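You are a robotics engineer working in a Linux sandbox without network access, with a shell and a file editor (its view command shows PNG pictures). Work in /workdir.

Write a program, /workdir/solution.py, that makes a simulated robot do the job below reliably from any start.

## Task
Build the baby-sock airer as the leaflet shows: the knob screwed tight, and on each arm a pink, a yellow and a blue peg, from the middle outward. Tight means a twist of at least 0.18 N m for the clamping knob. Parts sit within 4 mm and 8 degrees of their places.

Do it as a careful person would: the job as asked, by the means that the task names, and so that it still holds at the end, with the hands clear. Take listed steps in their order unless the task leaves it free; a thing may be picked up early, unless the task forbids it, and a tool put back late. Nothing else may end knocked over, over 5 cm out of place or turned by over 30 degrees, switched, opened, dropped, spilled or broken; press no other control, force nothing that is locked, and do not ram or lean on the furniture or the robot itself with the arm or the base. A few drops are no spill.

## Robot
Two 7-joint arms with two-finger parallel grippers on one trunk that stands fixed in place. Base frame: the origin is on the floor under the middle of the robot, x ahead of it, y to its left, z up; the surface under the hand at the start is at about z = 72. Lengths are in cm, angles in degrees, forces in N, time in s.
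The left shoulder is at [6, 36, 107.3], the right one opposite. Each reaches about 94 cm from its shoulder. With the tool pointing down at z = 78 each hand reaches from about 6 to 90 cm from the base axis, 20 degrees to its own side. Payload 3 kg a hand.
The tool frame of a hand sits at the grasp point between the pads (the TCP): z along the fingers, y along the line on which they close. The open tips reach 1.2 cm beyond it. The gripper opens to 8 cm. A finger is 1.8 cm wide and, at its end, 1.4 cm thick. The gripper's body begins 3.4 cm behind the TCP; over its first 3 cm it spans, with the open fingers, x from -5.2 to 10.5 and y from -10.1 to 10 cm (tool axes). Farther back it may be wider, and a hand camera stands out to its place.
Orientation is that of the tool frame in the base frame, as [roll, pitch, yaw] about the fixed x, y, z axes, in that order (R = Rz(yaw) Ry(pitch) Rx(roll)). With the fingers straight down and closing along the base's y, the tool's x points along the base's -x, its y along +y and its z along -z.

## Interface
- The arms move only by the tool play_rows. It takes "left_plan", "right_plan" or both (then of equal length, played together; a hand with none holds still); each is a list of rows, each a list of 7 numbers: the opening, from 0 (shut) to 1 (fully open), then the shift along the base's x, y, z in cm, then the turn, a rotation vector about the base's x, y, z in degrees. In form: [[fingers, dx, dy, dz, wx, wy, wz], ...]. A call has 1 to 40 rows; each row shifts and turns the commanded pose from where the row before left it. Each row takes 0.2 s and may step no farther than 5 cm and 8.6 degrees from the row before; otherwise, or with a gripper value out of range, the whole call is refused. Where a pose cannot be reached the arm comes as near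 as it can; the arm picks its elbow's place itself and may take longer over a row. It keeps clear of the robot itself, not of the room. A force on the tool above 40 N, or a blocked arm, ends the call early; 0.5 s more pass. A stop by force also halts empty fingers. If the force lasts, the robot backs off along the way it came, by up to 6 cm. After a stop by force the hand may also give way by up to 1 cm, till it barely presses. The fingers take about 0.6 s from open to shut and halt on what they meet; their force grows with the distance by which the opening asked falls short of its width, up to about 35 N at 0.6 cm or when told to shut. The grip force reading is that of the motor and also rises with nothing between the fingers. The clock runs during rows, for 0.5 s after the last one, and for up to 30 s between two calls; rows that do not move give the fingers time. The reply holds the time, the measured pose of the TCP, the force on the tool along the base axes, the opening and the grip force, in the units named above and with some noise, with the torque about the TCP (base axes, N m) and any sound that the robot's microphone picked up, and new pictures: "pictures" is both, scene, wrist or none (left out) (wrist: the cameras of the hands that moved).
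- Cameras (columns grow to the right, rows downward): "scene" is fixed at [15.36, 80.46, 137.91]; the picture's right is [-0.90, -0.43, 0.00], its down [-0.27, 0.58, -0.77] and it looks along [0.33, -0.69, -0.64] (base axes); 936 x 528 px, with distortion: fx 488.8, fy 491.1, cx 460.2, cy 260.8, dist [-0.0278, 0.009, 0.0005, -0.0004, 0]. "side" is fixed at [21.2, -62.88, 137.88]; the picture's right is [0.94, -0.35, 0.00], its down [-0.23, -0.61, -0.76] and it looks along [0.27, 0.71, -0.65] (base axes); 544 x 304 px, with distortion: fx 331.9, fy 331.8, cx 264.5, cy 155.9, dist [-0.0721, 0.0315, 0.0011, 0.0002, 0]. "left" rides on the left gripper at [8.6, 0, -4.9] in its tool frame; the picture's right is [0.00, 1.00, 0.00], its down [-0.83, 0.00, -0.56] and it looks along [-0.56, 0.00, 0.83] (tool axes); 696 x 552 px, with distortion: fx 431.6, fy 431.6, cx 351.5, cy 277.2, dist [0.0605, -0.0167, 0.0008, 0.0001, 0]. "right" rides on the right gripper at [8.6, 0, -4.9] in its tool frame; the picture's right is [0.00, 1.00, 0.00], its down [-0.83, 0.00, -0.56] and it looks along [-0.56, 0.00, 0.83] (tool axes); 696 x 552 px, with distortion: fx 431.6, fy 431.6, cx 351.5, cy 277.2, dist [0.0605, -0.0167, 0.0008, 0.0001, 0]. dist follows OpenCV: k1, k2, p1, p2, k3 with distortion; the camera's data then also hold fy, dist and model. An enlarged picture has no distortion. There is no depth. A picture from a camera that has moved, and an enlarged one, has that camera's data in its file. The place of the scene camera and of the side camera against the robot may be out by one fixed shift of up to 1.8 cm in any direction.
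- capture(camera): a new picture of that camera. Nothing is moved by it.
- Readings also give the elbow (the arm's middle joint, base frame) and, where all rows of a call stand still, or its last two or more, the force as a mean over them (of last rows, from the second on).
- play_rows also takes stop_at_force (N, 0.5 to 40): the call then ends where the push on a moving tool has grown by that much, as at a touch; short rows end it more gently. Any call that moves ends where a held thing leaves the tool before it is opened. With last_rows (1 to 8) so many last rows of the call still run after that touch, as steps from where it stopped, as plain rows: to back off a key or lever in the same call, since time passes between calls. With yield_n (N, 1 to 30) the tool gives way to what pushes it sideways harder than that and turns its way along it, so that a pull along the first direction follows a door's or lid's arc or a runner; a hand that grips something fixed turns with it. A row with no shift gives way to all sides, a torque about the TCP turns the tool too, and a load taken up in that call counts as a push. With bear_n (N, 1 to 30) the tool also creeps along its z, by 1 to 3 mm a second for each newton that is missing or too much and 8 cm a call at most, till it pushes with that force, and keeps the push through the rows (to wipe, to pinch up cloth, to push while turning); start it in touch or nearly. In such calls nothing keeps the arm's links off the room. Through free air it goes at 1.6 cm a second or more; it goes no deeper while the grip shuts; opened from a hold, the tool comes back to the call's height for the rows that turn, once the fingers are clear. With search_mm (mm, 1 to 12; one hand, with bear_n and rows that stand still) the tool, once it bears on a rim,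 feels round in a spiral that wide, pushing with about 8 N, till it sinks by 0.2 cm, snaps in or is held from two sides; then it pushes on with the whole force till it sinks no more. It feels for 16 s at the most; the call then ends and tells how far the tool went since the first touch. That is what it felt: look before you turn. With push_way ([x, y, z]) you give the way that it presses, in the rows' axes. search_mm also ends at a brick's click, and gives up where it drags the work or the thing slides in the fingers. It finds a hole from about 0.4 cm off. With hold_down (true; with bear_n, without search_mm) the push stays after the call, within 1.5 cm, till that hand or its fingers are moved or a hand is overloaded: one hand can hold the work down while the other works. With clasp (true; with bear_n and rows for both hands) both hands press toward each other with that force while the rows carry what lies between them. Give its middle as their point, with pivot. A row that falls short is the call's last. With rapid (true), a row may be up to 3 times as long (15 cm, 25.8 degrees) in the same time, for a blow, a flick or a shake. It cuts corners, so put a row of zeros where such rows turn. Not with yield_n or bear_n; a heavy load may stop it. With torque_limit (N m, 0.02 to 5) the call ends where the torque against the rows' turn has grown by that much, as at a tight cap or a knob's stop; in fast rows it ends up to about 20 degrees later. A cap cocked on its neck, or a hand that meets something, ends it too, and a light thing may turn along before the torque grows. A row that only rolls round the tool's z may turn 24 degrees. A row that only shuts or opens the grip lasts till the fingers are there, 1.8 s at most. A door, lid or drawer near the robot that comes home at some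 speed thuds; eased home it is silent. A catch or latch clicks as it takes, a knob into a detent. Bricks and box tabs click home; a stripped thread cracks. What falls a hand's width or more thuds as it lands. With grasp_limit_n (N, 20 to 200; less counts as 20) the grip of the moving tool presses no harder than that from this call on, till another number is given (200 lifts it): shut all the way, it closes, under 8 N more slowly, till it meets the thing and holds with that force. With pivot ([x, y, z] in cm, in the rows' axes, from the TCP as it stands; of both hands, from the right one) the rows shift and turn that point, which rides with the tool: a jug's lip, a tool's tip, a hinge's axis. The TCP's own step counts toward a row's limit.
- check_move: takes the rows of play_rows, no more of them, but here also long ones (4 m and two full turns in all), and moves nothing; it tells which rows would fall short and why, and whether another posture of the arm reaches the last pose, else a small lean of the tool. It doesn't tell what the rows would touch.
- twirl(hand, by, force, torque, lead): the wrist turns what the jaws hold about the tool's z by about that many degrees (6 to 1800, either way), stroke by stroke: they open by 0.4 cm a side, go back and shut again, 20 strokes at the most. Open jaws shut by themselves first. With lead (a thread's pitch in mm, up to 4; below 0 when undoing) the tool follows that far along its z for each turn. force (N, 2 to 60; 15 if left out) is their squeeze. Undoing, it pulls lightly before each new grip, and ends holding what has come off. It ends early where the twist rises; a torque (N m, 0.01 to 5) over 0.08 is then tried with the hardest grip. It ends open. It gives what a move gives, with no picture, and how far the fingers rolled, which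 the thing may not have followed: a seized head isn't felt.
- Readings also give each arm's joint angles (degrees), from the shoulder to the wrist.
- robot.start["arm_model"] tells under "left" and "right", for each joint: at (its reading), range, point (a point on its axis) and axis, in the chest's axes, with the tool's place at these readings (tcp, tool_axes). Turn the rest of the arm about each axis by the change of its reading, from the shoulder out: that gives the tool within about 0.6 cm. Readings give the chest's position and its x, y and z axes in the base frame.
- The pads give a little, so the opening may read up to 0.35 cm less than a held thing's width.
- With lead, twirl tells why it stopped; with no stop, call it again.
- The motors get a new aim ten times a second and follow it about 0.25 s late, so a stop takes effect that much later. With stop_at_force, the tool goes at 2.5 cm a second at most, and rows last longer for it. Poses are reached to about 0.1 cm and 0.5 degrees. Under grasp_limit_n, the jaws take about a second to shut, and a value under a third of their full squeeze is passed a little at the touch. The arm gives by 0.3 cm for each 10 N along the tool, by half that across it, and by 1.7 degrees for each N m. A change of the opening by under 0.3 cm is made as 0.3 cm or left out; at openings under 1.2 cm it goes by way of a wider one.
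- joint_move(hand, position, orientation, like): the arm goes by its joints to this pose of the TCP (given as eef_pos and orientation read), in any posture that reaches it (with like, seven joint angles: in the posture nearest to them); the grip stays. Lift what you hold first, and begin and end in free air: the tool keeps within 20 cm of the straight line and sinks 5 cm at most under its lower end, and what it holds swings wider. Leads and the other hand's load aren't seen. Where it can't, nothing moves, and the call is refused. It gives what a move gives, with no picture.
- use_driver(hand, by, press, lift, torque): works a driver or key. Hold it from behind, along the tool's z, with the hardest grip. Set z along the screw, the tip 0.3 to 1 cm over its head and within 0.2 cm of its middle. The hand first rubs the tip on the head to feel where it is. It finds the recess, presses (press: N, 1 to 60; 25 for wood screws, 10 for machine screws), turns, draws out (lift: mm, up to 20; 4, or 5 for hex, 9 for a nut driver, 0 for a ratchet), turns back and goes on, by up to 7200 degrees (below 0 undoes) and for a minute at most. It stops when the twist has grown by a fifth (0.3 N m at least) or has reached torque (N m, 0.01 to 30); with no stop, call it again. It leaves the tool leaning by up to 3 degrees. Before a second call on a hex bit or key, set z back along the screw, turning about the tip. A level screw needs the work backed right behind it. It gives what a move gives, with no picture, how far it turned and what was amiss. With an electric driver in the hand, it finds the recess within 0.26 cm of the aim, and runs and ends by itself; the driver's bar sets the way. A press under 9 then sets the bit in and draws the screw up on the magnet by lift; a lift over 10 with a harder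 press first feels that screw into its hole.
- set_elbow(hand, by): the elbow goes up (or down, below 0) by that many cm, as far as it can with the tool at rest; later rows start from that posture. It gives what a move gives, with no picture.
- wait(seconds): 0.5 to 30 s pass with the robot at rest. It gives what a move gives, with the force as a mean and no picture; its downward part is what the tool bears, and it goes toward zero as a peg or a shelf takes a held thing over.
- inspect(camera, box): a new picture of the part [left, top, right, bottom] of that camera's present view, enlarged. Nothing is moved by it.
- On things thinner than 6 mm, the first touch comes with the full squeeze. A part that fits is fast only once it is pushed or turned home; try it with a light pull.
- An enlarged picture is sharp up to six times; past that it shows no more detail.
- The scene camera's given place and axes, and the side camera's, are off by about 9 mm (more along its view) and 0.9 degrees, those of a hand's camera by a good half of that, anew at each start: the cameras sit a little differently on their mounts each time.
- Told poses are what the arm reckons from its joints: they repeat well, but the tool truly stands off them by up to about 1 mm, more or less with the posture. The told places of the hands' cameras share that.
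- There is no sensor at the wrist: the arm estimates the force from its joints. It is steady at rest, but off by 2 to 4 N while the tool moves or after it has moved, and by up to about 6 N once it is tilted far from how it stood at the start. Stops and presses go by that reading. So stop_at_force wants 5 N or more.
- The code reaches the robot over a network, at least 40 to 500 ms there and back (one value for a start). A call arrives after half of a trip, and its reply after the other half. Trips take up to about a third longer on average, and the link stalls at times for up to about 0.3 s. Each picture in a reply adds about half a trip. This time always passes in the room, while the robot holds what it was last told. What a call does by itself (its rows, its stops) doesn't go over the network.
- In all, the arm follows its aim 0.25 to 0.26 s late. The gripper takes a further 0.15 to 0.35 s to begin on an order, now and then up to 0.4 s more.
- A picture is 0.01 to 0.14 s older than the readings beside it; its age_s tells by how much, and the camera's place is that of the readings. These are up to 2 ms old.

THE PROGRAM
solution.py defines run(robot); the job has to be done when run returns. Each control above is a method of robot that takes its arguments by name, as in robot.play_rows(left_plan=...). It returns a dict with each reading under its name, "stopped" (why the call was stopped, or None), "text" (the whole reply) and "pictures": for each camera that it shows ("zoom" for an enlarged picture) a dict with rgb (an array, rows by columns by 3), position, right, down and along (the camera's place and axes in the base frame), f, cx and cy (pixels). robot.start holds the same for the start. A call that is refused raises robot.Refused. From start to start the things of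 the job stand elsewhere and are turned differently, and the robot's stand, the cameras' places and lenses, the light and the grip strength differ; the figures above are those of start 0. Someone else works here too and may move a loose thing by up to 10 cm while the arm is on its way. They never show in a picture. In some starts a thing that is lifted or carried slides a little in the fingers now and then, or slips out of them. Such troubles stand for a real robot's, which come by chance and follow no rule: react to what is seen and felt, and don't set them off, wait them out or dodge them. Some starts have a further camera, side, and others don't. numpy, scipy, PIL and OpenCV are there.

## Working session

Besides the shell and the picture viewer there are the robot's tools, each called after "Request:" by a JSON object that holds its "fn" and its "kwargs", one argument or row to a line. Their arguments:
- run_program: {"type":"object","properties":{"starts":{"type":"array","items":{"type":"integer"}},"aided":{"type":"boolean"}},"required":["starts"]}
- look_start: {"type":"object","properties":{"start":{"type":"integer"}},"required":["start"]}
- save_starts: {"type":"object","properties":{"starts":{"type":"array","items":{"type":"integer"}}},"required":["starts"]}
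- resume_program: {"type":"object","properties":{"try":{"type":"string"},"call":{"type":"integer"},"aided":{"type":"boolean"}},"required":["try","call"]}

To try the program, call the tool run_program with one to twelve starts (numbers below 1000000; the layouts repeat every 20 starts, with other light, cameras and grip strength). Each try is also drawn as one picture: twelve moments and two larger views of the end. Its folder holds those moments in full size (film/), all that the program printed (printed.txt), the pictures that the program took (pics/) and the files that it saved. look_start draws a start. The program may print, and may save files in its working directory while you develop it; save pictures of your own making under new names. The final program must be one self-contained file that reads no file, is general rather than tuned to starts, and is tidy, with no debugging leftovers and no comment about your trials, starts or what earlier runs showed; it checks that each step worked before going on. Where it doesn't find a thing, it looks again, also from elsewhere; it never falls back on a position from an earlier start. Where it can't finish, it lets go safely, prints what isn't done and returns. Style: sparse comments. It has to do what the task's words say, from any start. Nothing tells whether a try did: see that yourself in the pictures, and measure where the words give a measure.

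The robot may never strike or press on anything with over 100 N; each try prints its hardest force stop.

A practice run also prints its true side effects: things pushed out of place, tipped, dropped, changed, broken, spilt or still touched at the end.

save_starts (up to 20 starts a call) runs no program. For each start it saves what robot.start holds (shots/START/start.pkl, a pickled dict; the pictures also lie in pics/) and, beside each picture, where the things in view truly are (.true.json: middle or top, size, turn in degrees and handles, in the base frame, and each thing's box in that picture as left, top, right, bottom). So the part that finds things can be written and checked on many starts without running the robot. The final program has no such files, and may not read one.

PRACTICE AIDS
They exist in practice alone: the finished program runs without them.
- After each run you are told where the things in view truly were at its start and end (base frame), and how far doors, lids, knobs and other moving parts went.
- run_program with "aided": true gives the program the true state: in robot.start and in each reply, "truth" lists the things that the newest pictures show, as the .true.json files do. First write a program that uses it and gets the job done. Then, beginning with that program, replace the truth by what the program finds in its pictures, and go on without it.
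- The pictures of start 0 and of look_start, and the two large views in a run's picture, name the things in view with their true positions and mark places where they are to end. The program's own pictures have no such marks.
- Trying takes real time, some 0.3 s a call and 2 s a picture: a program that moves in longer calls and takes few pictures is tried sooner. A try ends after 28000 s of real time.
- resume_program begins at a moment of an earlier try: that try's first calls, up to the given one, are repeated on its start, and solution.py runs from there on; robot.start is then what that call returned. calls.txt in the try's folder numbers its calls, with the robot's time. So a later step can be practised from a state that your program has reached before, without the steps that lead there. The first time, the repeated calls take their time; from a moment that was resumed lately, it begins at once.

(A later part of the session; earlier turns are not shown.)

View /tmp/m0.png

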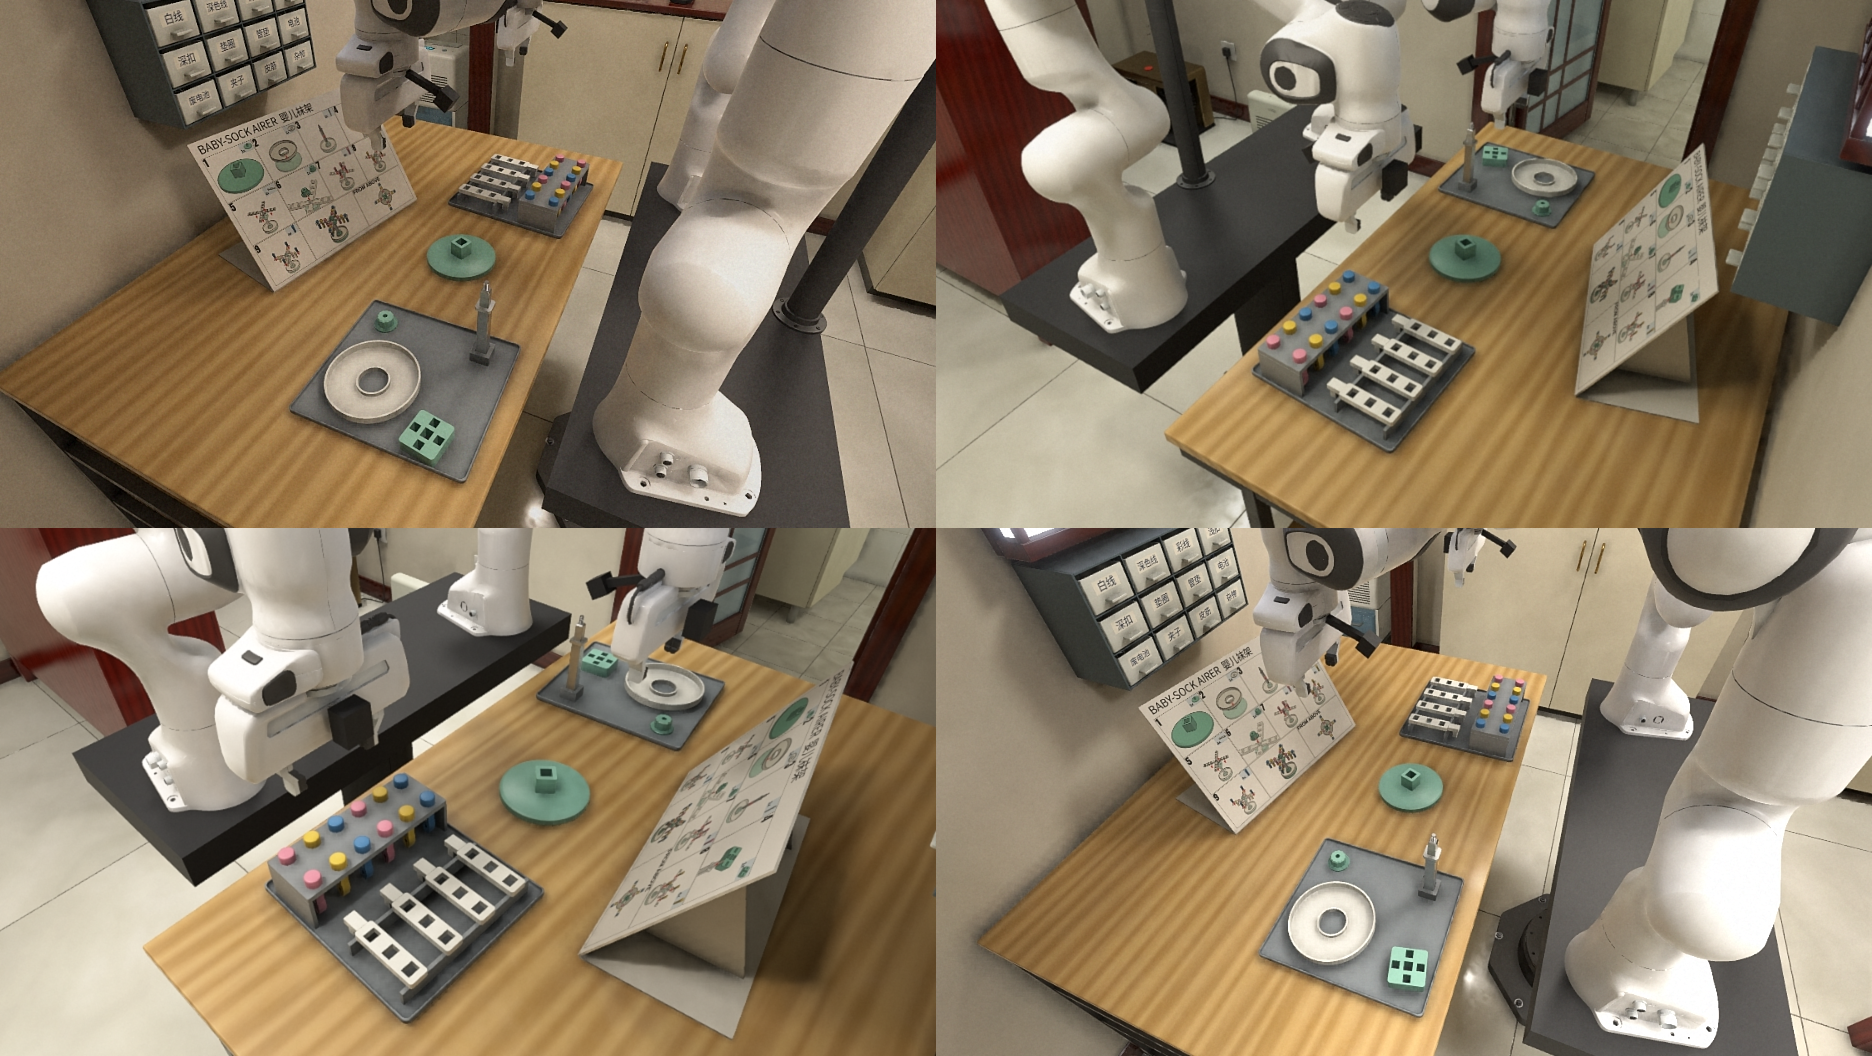

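```bash
mkdir -p /workdir/dev; cd /workdir; cat > dev/base.py <<'EOF'
import numpy as np, cv2, pickle, time
from scipy.spatial.transform import Rotation as Rot

def Rz(a): return Rot.from_euler('z', a, degrees=True).as_matrix()
def Ry(a): return Rot.from_euler('y', a, degrees=True).as_matrix()
def Rx(a): return Rot.from_euler('x', a, degrees=True).as_matrix()
DOWN = np.diag([-1.0, 1.0, -1.0])

class Bot:
    def __init__(s, robot):
        s.r = robot; s.last = robot.start
        s.open = {h: min(1, robot.start[h+'_gripper_width']/8) for h in ('left','right')}
        s.n = 0
    def pose(s, h):
        return np.array(s.last[h+'_eef_pos']), Rot.from_euler('xyz', s.last[h+'_orientation'], degrees=True).as_matrix()
    def go(s, h, p, R=None, step=4.0, ang=8.0, **kw):
        p0, R0 = s.pose(h)
        R = R0 if R is None else R
        d = np.array(p, float) - p0
        w = Rot.from_matrix(R @ R0.T).as_rotvec(degrees=True)
        n = int(max(1, np.ceil(np.linalg.norm(d)/step), np.ceil(np.linalg.norm(w)/ang)))
        rows = [[s.open[h], *(d/n), *(w/n)] for _ in range(n)]
        rows = [[float(x) for x in r] for r in rows]
        for i in range(0, n, 40):
            s.last = s.r.play_rows(**{h+'_plan': rows[i:i+40]}, **kw)
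            if s.last['stopped']: print('STOP', s.last['stopped']); break
        return s.last
    def grip(s, h, o, **kw):
        s.open[h] = o
        s.last = s.r.play_rows(**{h+'_plan': [[o,0,0,0,0,0,0]]}, **kw)
        return s.last
    def save(s, name, pic):
        pickle.dump({'pic':pic,'state':{k:v for k,v in s.last.items() if k!='pictures'}}, open(name+'.pkl','wb'))
        cv2.imwrite(name+'.png', pic['rgb'][:,:,::-1])
    def cap(s, cam, name):
        r = s.r.capture(camera=cam); s.save(name, r['pictures'][cam]); return r
    def zoom(s, cam, box, name):
        r = s.r.inspect(camera=cam, box=[int(b) for b in box]); s.save(name, r['pictures']['zoom']); return r
EOF
cat dev/base.py > solution.py; cat >> solution.py <<'EOF'
def run(robot):
    b = Bot(robot)
    print([a for a in dir(robot) if not a.startswith('_')])
    r = b.zoom('scene', [180,80,420,300], 'leaf_scene')
    print(r['text']); print({k:(v if k!='rgb' else v.shape) for k,v in r['pictures']['zoom'].items()})
    print(r.get('truth'))
    # look at leaflet with left
    r = b.go('left', [60,10,100], Ry(-25)@DOWN)
    print(r['text']); print(r.keys())
    r = b.cap('left','leaf_l')
    print(r['text'])
    for i,(x,y) in enumerate([(0,0),(348,0),(0,276),(348,276)]):
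        r=b.zoom('left',[x,y,x+348,y+276],'leaf_z%d'%i)
    print({k:(v if k!='rgb' else v.shape) for k,v in r['pictures']['zoom'].items()})
    r = b.go('left', [42,9,95], DOWN)
    b.cap('left','foot')
    r = b.go('left', [36,38,106], Ry(15)@DOWN)
    r=b.cap('left','trayl'); print(r.get('truth'))
    r = b.go('right', [38,-20,98], Ry(15)@DOWN)
    r=b.cap('right','trayr'); print(r.get('truth'))
EOF
```

```text
(no output)
```

Request:
{"fn": "run_program", "kwargs": {
  "starts": [0],
  "aided": true
}}

```text
start 0: the program ran to its end; ended at 8 s after 13 calls; force stops 0; side effects: none; picture: runs/002_start0/film.png
truly, at the start (base frame, cm): weighted airer foot middle [46.9, 9.1, 74.3], turned -20.0 degrees; drip dish middle [46.3, 44.0, 73.4], turned -88.0 degrees; square mast middle [32.8, 31.6, 80.8], turned -88.0 degrees; square hub middle [33.9, 49.4, 73.6], turned 83.0 degrees; airer arm middle [50.3, -11.7, 74.4], turned -4.0 degrees; pink hanging peg middle [32.7, -17.5, 76.4], turned -94.0 degrees; yellow hanging peg middle [38.5, -13.9, 76.4], turned -94.0 degrees; blue hanging peg middle [33.2, -9.5, 76.4], turned -94.0 degrees; airer arm middle [49.9, -17.6, 74.4], turned -4.0 degrees; pink hanging peg middle [31.9, -29.5, 76.4], turned -94.0 degrees; yellow hanging peg middle [37.8, -25.9, 76.4], turned -94.0 degrees; blue hanging peg middle [32.4, -21.5, 76.4], turned -94.0 degrees; airer arm middle [49.5, -23.6, 74.4], turned -4.0 degrees; pink hanging peg middle [38.3, -17.9, 76.4], turned -94.0 degrees; yellow hanging peg middle [32.9, -13.5, 76.4], turned -94.0 degrees; blue hanging peg middle [38.8, -9.9, 76.4], turned -94.0 degrees
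truly, at the end (base frame, cm): weighted airer foot middle [46.9, 9.1, 74.3], turned -20.0 degrees; drip dish middle [46.3, 44.0, 73.4], turned -88.0 degrees; square mast middle [32.8, 31.6, 80.8], turned -88.0 degrees; square hub middle [33.9, 49.4, 73.6], turned 83.0 degrees; airer arm middle [50.3, -11.7, 74.4], turned -4.0 degrees; pink hanging peg middle [32.7, -17.5, 76.4], turned -94.0 degrees; yellow hanging peg middle [38.5, -13.9, 76.4], turned -94.0 degrees; blue hanging peg middle [33.2, -9.5, 76.4], turned -94.0 degrees; airer arm middle [49.9, -17.6, 74.4], turned -4.0 degrees; pink hanging peg middle [31.9, -29.5, 76.4], turned -94.0 degrees; yellow hanging peg middle [37.8, -25.9, 76.4], turned -94.0 degrees; blue hanging peg middle [32.4, -21.5, 76.4], turned -94.0 degrees; airer arm middle [49.5, -23.6, 74.4], turned -4.0 degrees; pink hanging peg middle [38.3, -17.9, 76.4], turned -94.0 degrees; yellow hanging peg middle [32.9, -13.5, 76.4], turned -94.0 degrees; blue hanging peg middle [38.8, -9.9, 76.4], turned -94.0 degrees
'foot_top_z': [72.9, 80.0]}, {'name': 'yellow hanging peg', 'centre': [32.9, -13.5, 76.4], 'size': [2.2, 2.2, 7.1], 'yaw': -94.0, 'tilt': 0, 'foot_top_z': [72.9, 80.0]}, {'name': 'blue hanging peg', 'centre': [38.8, -9.9, 76.4], 'size': [2.2, 2.2, 7.1], 'yaw': -94.0, 'tilt': 0, 'foot_top_z': [72.9, 80.0]}]
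[{'name': 'weighted airer foot', 'centre': [46.9, 9.1, 74.3], 'size': [14.4, 14.4, 4.6], 'yaw': -20.0, 'tilt': 0, 'foot_top_z': [72.0, 76.6]}, {'name': 'drip dish', 'centre': [46.3, 44.0, 73.4], 'size': [15.1, 15.1, 1.8], 'yaw': -88.0, 'tilt': 0, 'foot_top_z': [72.5, 74.3]}, {'name': 'square mast', 'centre': [32.8, 31.6, 80.8], 'size': [2.6, 2.6, 16.7], 'yaw': -88.0, 'tilt': 0, 'foot_top_z': [72.5, 89.2]}, {'name': 'square hub', 'centre': [33.9, 49.4, 73.6], 'size': [5.9, 5.9, 2.2], 'yaw': 83.0, 'tilt': 0, 'foot_top_z': [72.5, 74.7]}, {'name': 'airer arm', 'centre': [50.3, -11.7, 74.4], 'size': [12.9, 2.8, 3.0], 'yaw': -4.0, 'tilt': 0, 'foot_top_z': [72.9, 75.9]}, {'name': 'pink hanging peg', 'centre': [32.7, -17.5, 76.4], 'size': [2.2, 2.2, 7.1], 'yaw': -94.0, 'tilt': 0, 'foot_top_z': [72.9, 80.0]}, {'name': 'yellow hanging peg', 'centre': [38.5, -13.9, 76.4], 'size': [2.2, 2.2, 7.1], 'yaw': -94.0, 'tilt': 0, 'foot_top_z': [72.9, 80.0]}, {'name': 'blue hanging peg', 'centre': [33.2, -9.5, 76.4], 'size': [2.2, 2.2, 7.1], 'yaw': -94.0, 'tilt': 0, 'foot_top_z': [72.9, 80.0]}, {'name': 'airer arm', 'centre': [49.9, -17.6, 74.4], 'size': [12.9, 2.8, 3.0], 'yaw': -4.0, 'tilt': 0, 'foot_top_z': [72.9, 75.9]}, {'name': 'pink hanging peg', 'centre': [31.9, -29.5, 76.4], 'size': [2.2, 2.2, 7.1], 'yaw': -94.0, 'tilt': 0, 'foot_top_z': [72.9, 80.0]}, {'name': 'yellow hanging peg', 'centre': [37.8, -25.9, 76.4], 'size': [2.2, 2.2, 7.1], 'yaw': -94.0, 'tilt': 0, 'foot_top_z': [72.9, 80.0]}, {'name': 'blue hanging peg', 'centre': [32.4, -21.5, 76.4], 'size': [2.2, 2.2, 7.1], 'yaw': -94.0, 'tilt': 0, 'foot_top_z': [72.9, 80.0]}, {'name': 'airer arm', 'centre': [49.5, -23.6, 74.4], 'size': [12.9, 2.8, 3.0], 'yaw': -4.0, 'tilt': 0, 'foot_top_z': [72.9, 75.9]}, {'name': 'pink hanging peg',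 'centre': [38.3, -17.9, 76.4], 'size': [2.2, 2.2, 7.1], 'yaw': -94.0, 'tilt': 0, 'foot_top_z': [72.9, 80.0]}, {'name': 'yellow hanging peg', 'centre': [32.9, -13.5, 76.4], 'size': [2.2, 2.2, 7.1], 'yaw': -94.0, 'tilt': 0, 'foot_top_z': [72.9, 80.0]}, {'name': 'blue hanging peg', 'centre': [38.8, -9.9, 76.4], 'size': [2.2, 2.2, 7.1], 'yaw': -94.0, 'tilt': 0, 'foot_top_z': [72.9, 80.0]}]
```

```bash
cd /workdir; ls -R runs/002_start0 | head -60; cut -c1-400 runs/002_start0/printed.txt | head -70; cat runs/002_start0/calls.txt | cut -c1-200
```

```text
runs/002_start0:
calls.txt
film
film.png
foot.pkl
foot.png
leaf_l.pkl
leaf_l.png
leaf_scene.pkl
leaf_scene.png
leaf_z0.pkl
leaf_z0.png
leaf_z1.pkl
leaf_z1.png
leaf_z2.pkl
leaf_z2.png
leaf_z3.pkl
leaf_z3.png
pics
printed.txt
solution.py
trayl.pkl
trayl.png
trayr.pkl
trayr.png

runs/002_start0/film:
00_0s.png
01_0s.png
02_0s.png
03_6s.png
04_6s.png
05_6s.png
06_6s.png
07_6s.png
08_6s.png
09_8s.png
10_8s.png
11_8s.png

runs/002_start0/pics:
000_left.json
000_left.png
000_right.json
000_right.png
000_scene.json
000_scene.png
000_side.json
000_side.png
001_zoom.json
001_zoom.png
003_left.json
003_left.png
004_zoom.json
004_zoom.png
005_zoom.json
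005_zoom.png
006_zoom.json
006_zoom.png
007_zoom.json
['Refused', 'start']
2.38 times; it has an f, cx and cy of its own
{'position': array([ 15.36,  80.46, 137.91]), 'right': array([-0.9046, -0.4262,  0.    ]), 'down': array([-0.274 ,  0.5816, -0.7659]), 'along': array([ 0.3264, -0.6928, -0.643 ]), 'f': 1160.9, 'cx': 852.0, 'cy': 432.4, 'age_s': 0.055, 'rgb': (526, 936, 3)}
[{'name': 'weighted airer foot', 'centre': [46.9, 9.1, 74.3], 'size': [14.4, 14.4, 4.6], 'yaw': -20.0, 'tilt': 0, 'foot_top_z': [72.0, 76.6]}, {'name': 'drip dish', 'centre': [46.3, 44.0, 73.4], 'size': [15.1, 15.1, 1.8], 'yaw': -88.0, 'tilt': 0, 'foot_top_z': [72.5, 74.3]}, {'name': 'square mast', 'centre': [32.8, 31.6, 80.8], 'size': [2.6, 2.6, 16.7], 'yaw': -88.0, 'tilt': 0, 'foot_top_z': [72.5
t: 1.7
left_eef_pos: [60.03, 9.93, 100.01]
left_orientation: [179.9, 25.1, -179.9]
left_ft_force: [0.2, -0.7, 0.2]
left_torque: [0.16, -0.06, 0.0]
left_gripper_width: 7.99
left_grasp_force: 0.0
left_joint angles: [18.0, 6.2, 8.0, 129.0, -28.8, 24.7, 50.1]
left_elbow: [16.59, 31.29, 137.81]
right_eef_pos: [51.75, -32.67, 101.88]
right_orientation: [179.9, 0.1, -180.0]
right_ft_force: [-0.9, -0.2, 0.8]
right_torque: [-0.01, -0.1, -0.01]
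right_gripper_width: 7.99
right_grasp_force: 0.1
right_joint angles: [-0.5, -11.5, 4.6, 139.8, 1.2, 51.6, 3.2]
right_elbow: [7.8, -35.4, 139.9]
left joints allow a turn about the tool's z of: [260.0, -70.0]
chest position: [0.01, 0.01, 107.3]
chest axes: [[1.0, -0.0001, -0.0001], [0.0001, 1.0, 0.0001], [0.0001, -0.0001, 1.0]]
dict_keys(['stopped', 'text', 't', 'left_eef_pos', 'left_orientation', 'left_ft_force', 'left_torque', 'left_gripper_width', 'left_grasp_force', 'left_joint angles', 'left_elbow', 'right_eef_pos', 'right_orientation', 'right_ft_force', 'right_torque', 'right_gripper_width', 'right_grasp_force', 'right_joint angles', 'right_elbow', "left joints allow a turn about the tool's z of", 'chest position',
taken
{'position': array([ 50.19,   9.95, 100.77]), 'right': array([-3.8e-03,  1.0e+00,  4.0e-04]), 'down': array([0.5095, 0.0015, 0.8605]), 'along': array([ 0.8605,  0.0035, -0.5095]), 'f': 877.3, 'cx': 11.6, 'cy': 2.6, 'age_s': 0.052, 'rgb': (549, 696, 3)}
[{'name': 'weighted airer foot', 'centre': [46.9, 9.1, 74.3], 'size': [14.4, 14.4, 4.6], 'yaw': -20.0, 'tilt': 0, 'foot_top_z': [72.0, 76.6]}, {'name': 'drip dish', 'centre': [46.3, 44.0, 73.4], 'size': [15.1, 15.1, 1.8], 'yaw': -88.0, 'tilt': 0, 'foot_top_z': [72.5, 74.3]}, {'name': 'square mast', 'centre': [32.8, 31.6, 80.8], 'size': [2.6, 2.6, 16.7], 'yaw': -88.0, 'tilt': 0, 'foot_top_z': [72.5
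[{'name': 'weighted airer foot', 'centre': [46.9, 9.1, 74.3], 'size': [14.4, 14.4, 4.6], 'yaw': -20.0, 'tilt': 0, 'foot_top_z': [72.0, 76.6]}, {'name': 'drip dish', 'centre': [46.3, 44.0, 73.4], 'size': [15.1, 15.1, 1.8], 'yaw': -88.0, 'tilt': 0, 'foot_top_z': [72.5, 74.3]}, {'name': 'square mast', 'centre': [32.8, 31.6, 80.8], 'size': [2.6, 2.6, 16.7], 'yaw': -88.0, 'tilt': 0, 'foot_top_z': [72.5
1 0.1 s inspect
2 1.7 s play_rows
3 1.8 s capture
4 1.9 s inspect
5 2.0 s inspect
6 2.2 s inspect
7 2.3 s inspect
8 3.9 s play_rows
9 4.0 s capture
10 6.2 s play_rows
11 6.3 s capture
12 8.1 s play_rows
13 8.1 s capture
```

```bash
cd /workdir/runs/002_start0; python3 -c "
from PIL import Image
W=Image.new('RGB',(696*2,549*2))
for j in range(4):
    W.paste(Image.open(f'leaf_z{j}.png'),((j%2)*696,(j//2)*549))
W.rotate(180).save('/tmp/leaf.png')
W=Image.new('RGB',(696*2,552))
for j,n in enumerate(['trayl','trayr']):
    W.paste(Image.open(f'{n}.png'),((j%2)*696,(j//2)*549))
W.save('/tmp/t.png')
"
```

```text
(no output)
```

View /tmp/leaf.png

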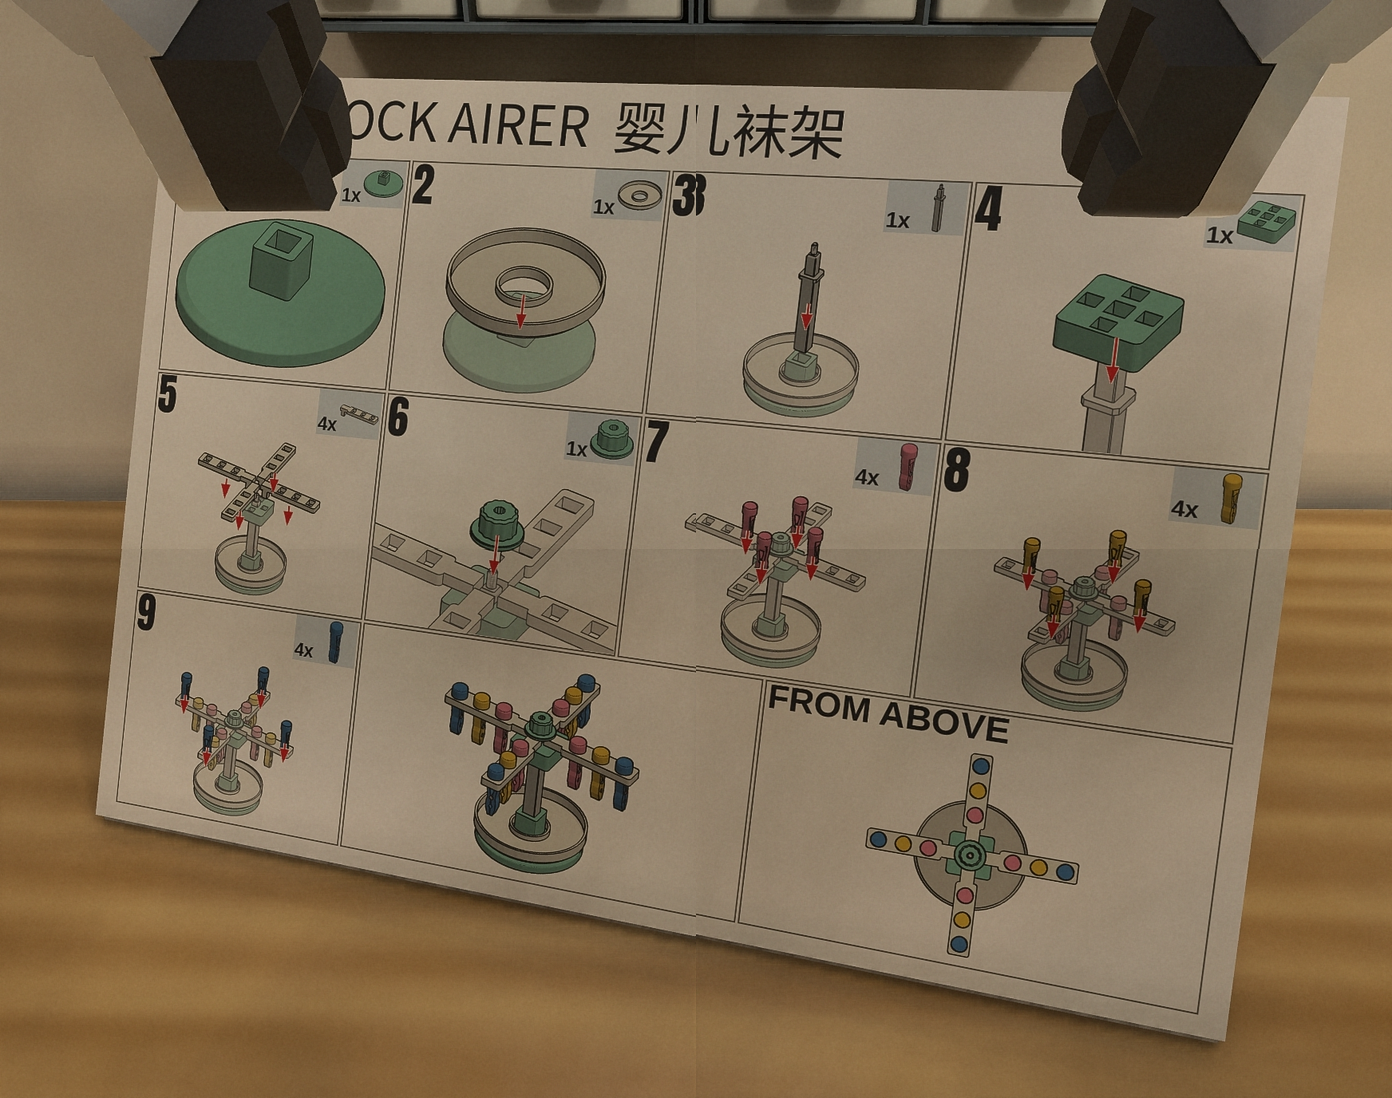

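View /tmp/t.png

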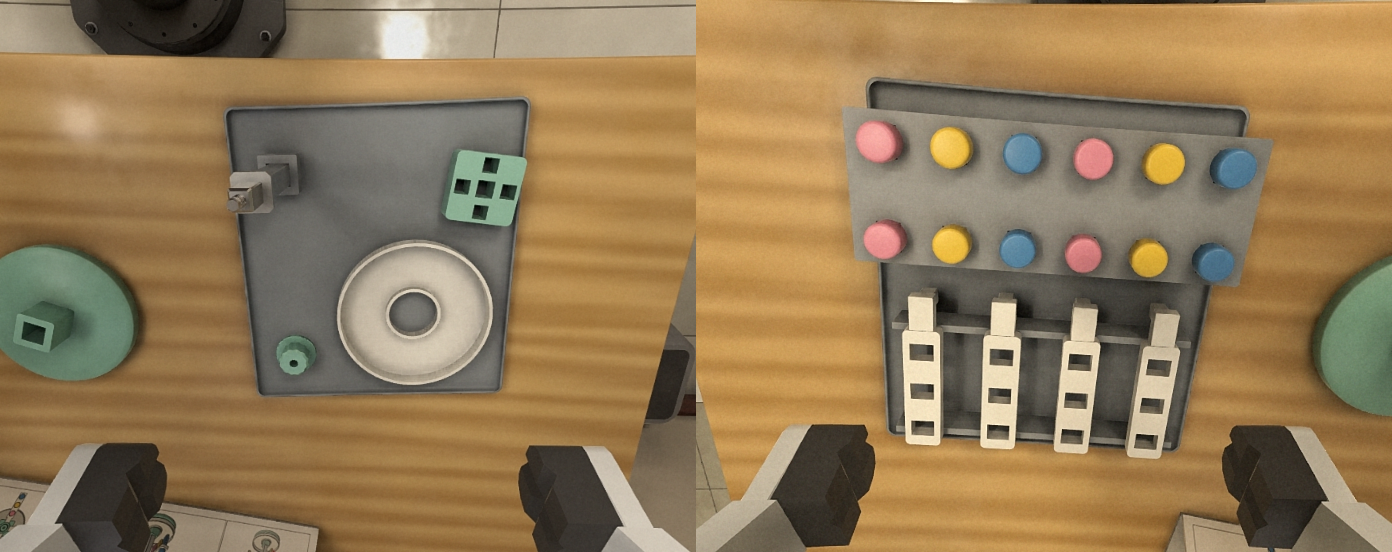

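```bash
cd /workdir; cat >> dev/base.py <<'EOF'
    def look(s, h, tgt, az, el, dist):
        R = Rz(az) @ Ry(el-55.7) @ DOWN
        al = R @ np.array([-0.5633,0,0.8262])
        cam = np.array(tgt,float) - dist*al
        p = cam - R @ np.array([8.57,0,-4.88])
        s.go(h, p, R)
        q,_ = s.pose(h)
        print('look', h, np.round(p,1), np.round(q-p,2), s.last[h+'_joint angles'])
    def zc(s, h, k, name, c=(351,277)):
        w,hh = 348/k, 276/k
        return s.zoom(h, [c[0]-w, c[1]-hh, c[0]+w, c[1]+hh], name)
EOF
cat dev/base.py > solution.py; cat >> solution.py <<'EOF'
def run(robot):
    b = Bot(robot)
    L,Rr='left','right'
    b.look(L,[46.9,9.1,76.6],0,90,24); b.zc(L,1.8,'foot_top'); b.zc(L,5,'foot_topz'); b.cap(L,'c0')
    b.look(L,[46.9,9.1,75],-60,45,28); b.zc(L,2.5,'foot_obl'); b.cap(L,'c1')
    b.go(L,[48,15,100],Rz(-30)@DOWN)
    b.look(L,[46.3,44,74],0,90,32); b.zc(L,2.4,'dish_top'); b.cap(L,'c2')
    b.look(L,[33.9,49.4,74.7],0,90,32); b.zc(L,5,'hub_top'); b.cap(L,'c3')
    b.look(L,[32.8,31.6,87],0,90,22); b.zc(L,5,'mast_top'); b.cap(L,'c4')
    b.look(L,[50.5,32,75],0,90,32); b.zc(L,6,'knob_top'); b.cap(L,'c5')
    b.look(L,[33.9,49.4,74.7],90,55,32); b.zc(L,4.5,'hub_obl'); b.cap(L,'c6')
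    b.go(L,[42,12,100],Rz(90)@DOWN)
    b.look(L,[50.5,32,74],90,25,25); b.zc(L,6,'knob_side'); b.cap(L,'c7')
    b.look(L,[46.3,44,74],90,22,32); b.zc(L,2.8,'dish_side')
    b.look(L,[32.8,31.6,86],92,5,24); b.zc(L,3.5,'mast_side'); b.cap(L,'c8')
    b.look(L,[32.8,31.6,75],92,25,26); b.zc(L,3.5,'mast_low')
    b.go(L,[42,20,104],Rz(45)@DOWN)
    b.go(L,[45,40,104],DOWN)
    b.look(Rr,[49.9,-17.6,75.9],0,90,24); b.zc(Rr,2.1,'arm_top'); b.cap(Rr,'d0')
    b.look(Rr,[35.5,-17.6,80],0,90,22); b.zc(Rr,2.5,'peg_top'); b.cap(Rr,'d1')
    b.go(Rr,[48,-40,98],Rz(86)@DOWN)
    b.look(Rr,[49.1,-29.6,74.5],86,18,26); b.zc(Rr,2.7,'arm_side'); b.cap(Rr,'d2')
    b.look(Rr,[38,-26,76],130,22,28); b.zc(Rr,3,'peg_side'); b.cap(Rr,'d3')
    b.go(Rr,[48,-35,98],Rz(86)@DOWN)
    b.look(Rr,[46.9,9.1,74],70,25,36); b.zc(Rr,3.5,'foot_side'); b.cap(Rr,'d4')
EOF
cat > dev/mont.py <<'EOF'
import sys
from PIL import Image, ImageDraw
def mont(files, out, cols=3, w=696, rot=False):
    ims=[Image.open(f).convert('RGB') for f in files]
    h=int(w*ims[0].size[1]/ims[0].size[0])
    W=Image.new('RGB',(w*cols,h*((len(ims)+cols-1)//cols)))
    for j,im in enumerate(ims):
        im=im.resize((w,h),Image.LANCZOS)
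        if rot: im=im.rotate(180)
        ImageDraw.Draw(im).text((3,3),files[j].split('/')[-1],fill=(255,0,0))
        W.paste(im,((j%cols)*w,(j//cols)*h))
    W.save(out)
if __name__=='__main__':
    mont(sys.argv[4:], '/tmp/m.png', int(sys.argv[1]), int(sys.argv[2]), int(sys.argv[3]))
EOF
```

```text
(no output)
```

Request:
{"fn": "run_program", "kwargs": {
  "starts": [0],
  "aided": true
}}

```text
start 0: the program ran to its end; ended at 48 s after 53 calls; force stops 0; side effects: none; picture: runs/003_start0/film.png
truly, at the start (base frame, cm): weighted airer foot middle [46.9, 9.1, 74.3], turned -20.0 degrees; drip dish middle [46.3, 44.0, 73.4], turned -88.0 degrees; square mast middle [32.8, 31.6, 80.8], turned -88.0 degrees; square hub middle [33.9, 49.4, 73.6], turned 83.0 degrees; airer arm middle [50.3, -11.7, 74.4], turned -4.0 degrees; pink hanging peg middle [32.7, -17.5, 76.4], turned -94.0 degrees; yellow hanging peg middle [38.5, -13.9, 76.4], turned -94.0 degrees; blue hanging peg middle [33.2, -9.5, 76.4], turned -94.0 degrees; airer arm middle [49.9, -17.6, 74.4], turned -4.0 degrees; pink hanging peg middle [31.9, -29.5, 76.4], turned -94.0 degrees; yellow hanging peg middle [37.8, -25.9, 76.4], turned -94.0 degrees; blue hanging peg middle [32.4, -21.5, 76.4], turned -94.0 degrees; airer arm middle [49.5, -23.6, 74.4], turned -4.0 degrees; pink hanging peg middle [38.3, -17.9, 76.4], turned -94.0 degrees; yellow hanging peg middle [32.9, -13.5, 76.4], turned -94.0 degrees; blue hanging peg middle [38.8, -9.9, 76.4], turned -94.0 degrees
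truly, at the end (base frame, cm): weighted airer foot middle [46.9, 9.1, 74.3], turned -20.0 degrees; drip dish middle [46.3, 44.0, 73.4], turned -88.0 degrees; square mast middle [32.8, 31.6, 80.8], turned -88.0 degrees; square hub middle [33.9, 49.4, 73.6], turned 83.0 degrees; airer arm middle [50.3, -11.7, 74.4], turned -4.0 degrees; pink hanging peg middle [32.7, -17.5, 76.4], turned -94.0 degrees; yellow hanging peg middle [38.5, -13.9, 76.4], turned -94.0 degrees; blue hanging peg middle [33.2, -9.5, 76.4], turned -94.0 degrees; airer arm middle [49.9, -17.6, 74.4], turned -4.0 degrees; pink hanging peg middle [31.9, -29.5, 76.4], turned -94.0 degrees; yellow hanging peg middle [37.8, -25.9, 76.4], turned -94.0 degrees; blue hanging peg middle [32.4, -21.5, 76.4], turned -94.0 degrees; airer arm middle [49.5, -23.6, 74.4], turned -4.0 degrees; pink hanging peg middle [38.3, -17.9, 76.4], turned -94.0 degrees; yellow hanging peg middle [32.9, -13.5, 76.4], turned -94.0 degrees; blue hanging peg middle [38.8, -9.9, 76.4], turned -94.0 degrees
look left [51.2  9.1 91.7] [-0.03 -0.03 -0.03] [17.1, 25.7, 9.5, 105.4, 10.7, 80.5, 22.1]
look left [41.7 18.2 91.6] [0.1  0.07 0.02] [19.3, -11.5, 8.0, 161.1, 20.3, 22.4, -51.2]
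look left [50.6 44.  97.1] [ 0.11 -0.22  0.  ] [-6.9, 11.8, -1.1, 116.6, -4.2, 85.9, -6.8]
look left [38.2 49.4 97.8] [ 0.03  0.13 -0.03] [-11.5, -6.4, -5.8, 138.9, -10.6, 80.6, -12.3]
look left [ 37.1  31.6 100.1] [-0.02 -0.08  0.01] [0.0, -13.5, 5.9, 142.4, 4.5, 85.3, 3.7]
look left [54.8 32.  98.1] [-0.08  0.02 -0.02] [-0.8, 17.1, 4.9, 107.5, 1.1, 90.0, 3.7]
look left [33.9 39.7 96.1] [0.02 0.12 0.1 ] [-13.5, -41.6, 7.9, 173.2, 5.7, 48.2, 78.8]
look left [50.5 19.2 84.7] [-0.05  0.01  0.12] [-81.7, -47.0, 112.6, 131.7, 23.3, 48.1, 103.5]
look left [46.3 24.2 86.7] [ 0.02 -0.02 -0.07] [-72.1, -45.3, 104.3, 142.6, 20.7, 46.0, 102.4]
look left [33.3 16.9 91.6] [0.06 0.01 0.02] [-40.2, -70.4, 94.7, 141.9, 29.0, 79.9, 106.1]
look left [33.3 17.9 86.2] [ 0.01 -0.07 -0.  ] [-40.1, -62.0, 96.4, 151.7, 46.6, 64.0, 99.7]
look right [ 54.2 -17.6  91. ] [-0.02  0.08  0.06] [7.1, 26.1, 11.3, 105.9, 5.5, 81.3, 16.4]
look right [ 39.8 -17.6  93.1] [-0.01 -0.06 -0.09] [8.1, 3.4, 14.5, 135.5, 12.4, 73.5, 16.0]
look right [ 48.1 -44.5  83.9] [0.   0.07 0.1 ] [-2.6, 14.9, -19.2, 139.8, 53.3, 53.9, -150.9]
look right [ 48.4 -38.3  87.2] [ 0.02  0.03 -0.05] [3.6, 14.1, -14.4, 132.1, 26.1, 65.1, -158.9]
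look right [ 39.1 -12.3  89.4] [-0.02  0.1   0.04] [44.5, -5.1, -4.1, 157.7, 90.0, 14.4, -116.5]
```

```bash
cd /workdir/runs/003_start0; python3 ../../dev/mont.py 3 620 0 foot_top.png foot_topz.png dish_top.png hub_top.png mast_top.png knob_top.png arm_top.png peg_top.png hub_obl.png; cp /tmp/m.png /tmp/m1.png; python3 ../../dev/mont.py 3 620 1 foot_obl.png foot_side.png dish_side.png knob_side.png mast_side.png mast_low.png arm_side.png peg_side.png
```

```text
(no output)
```

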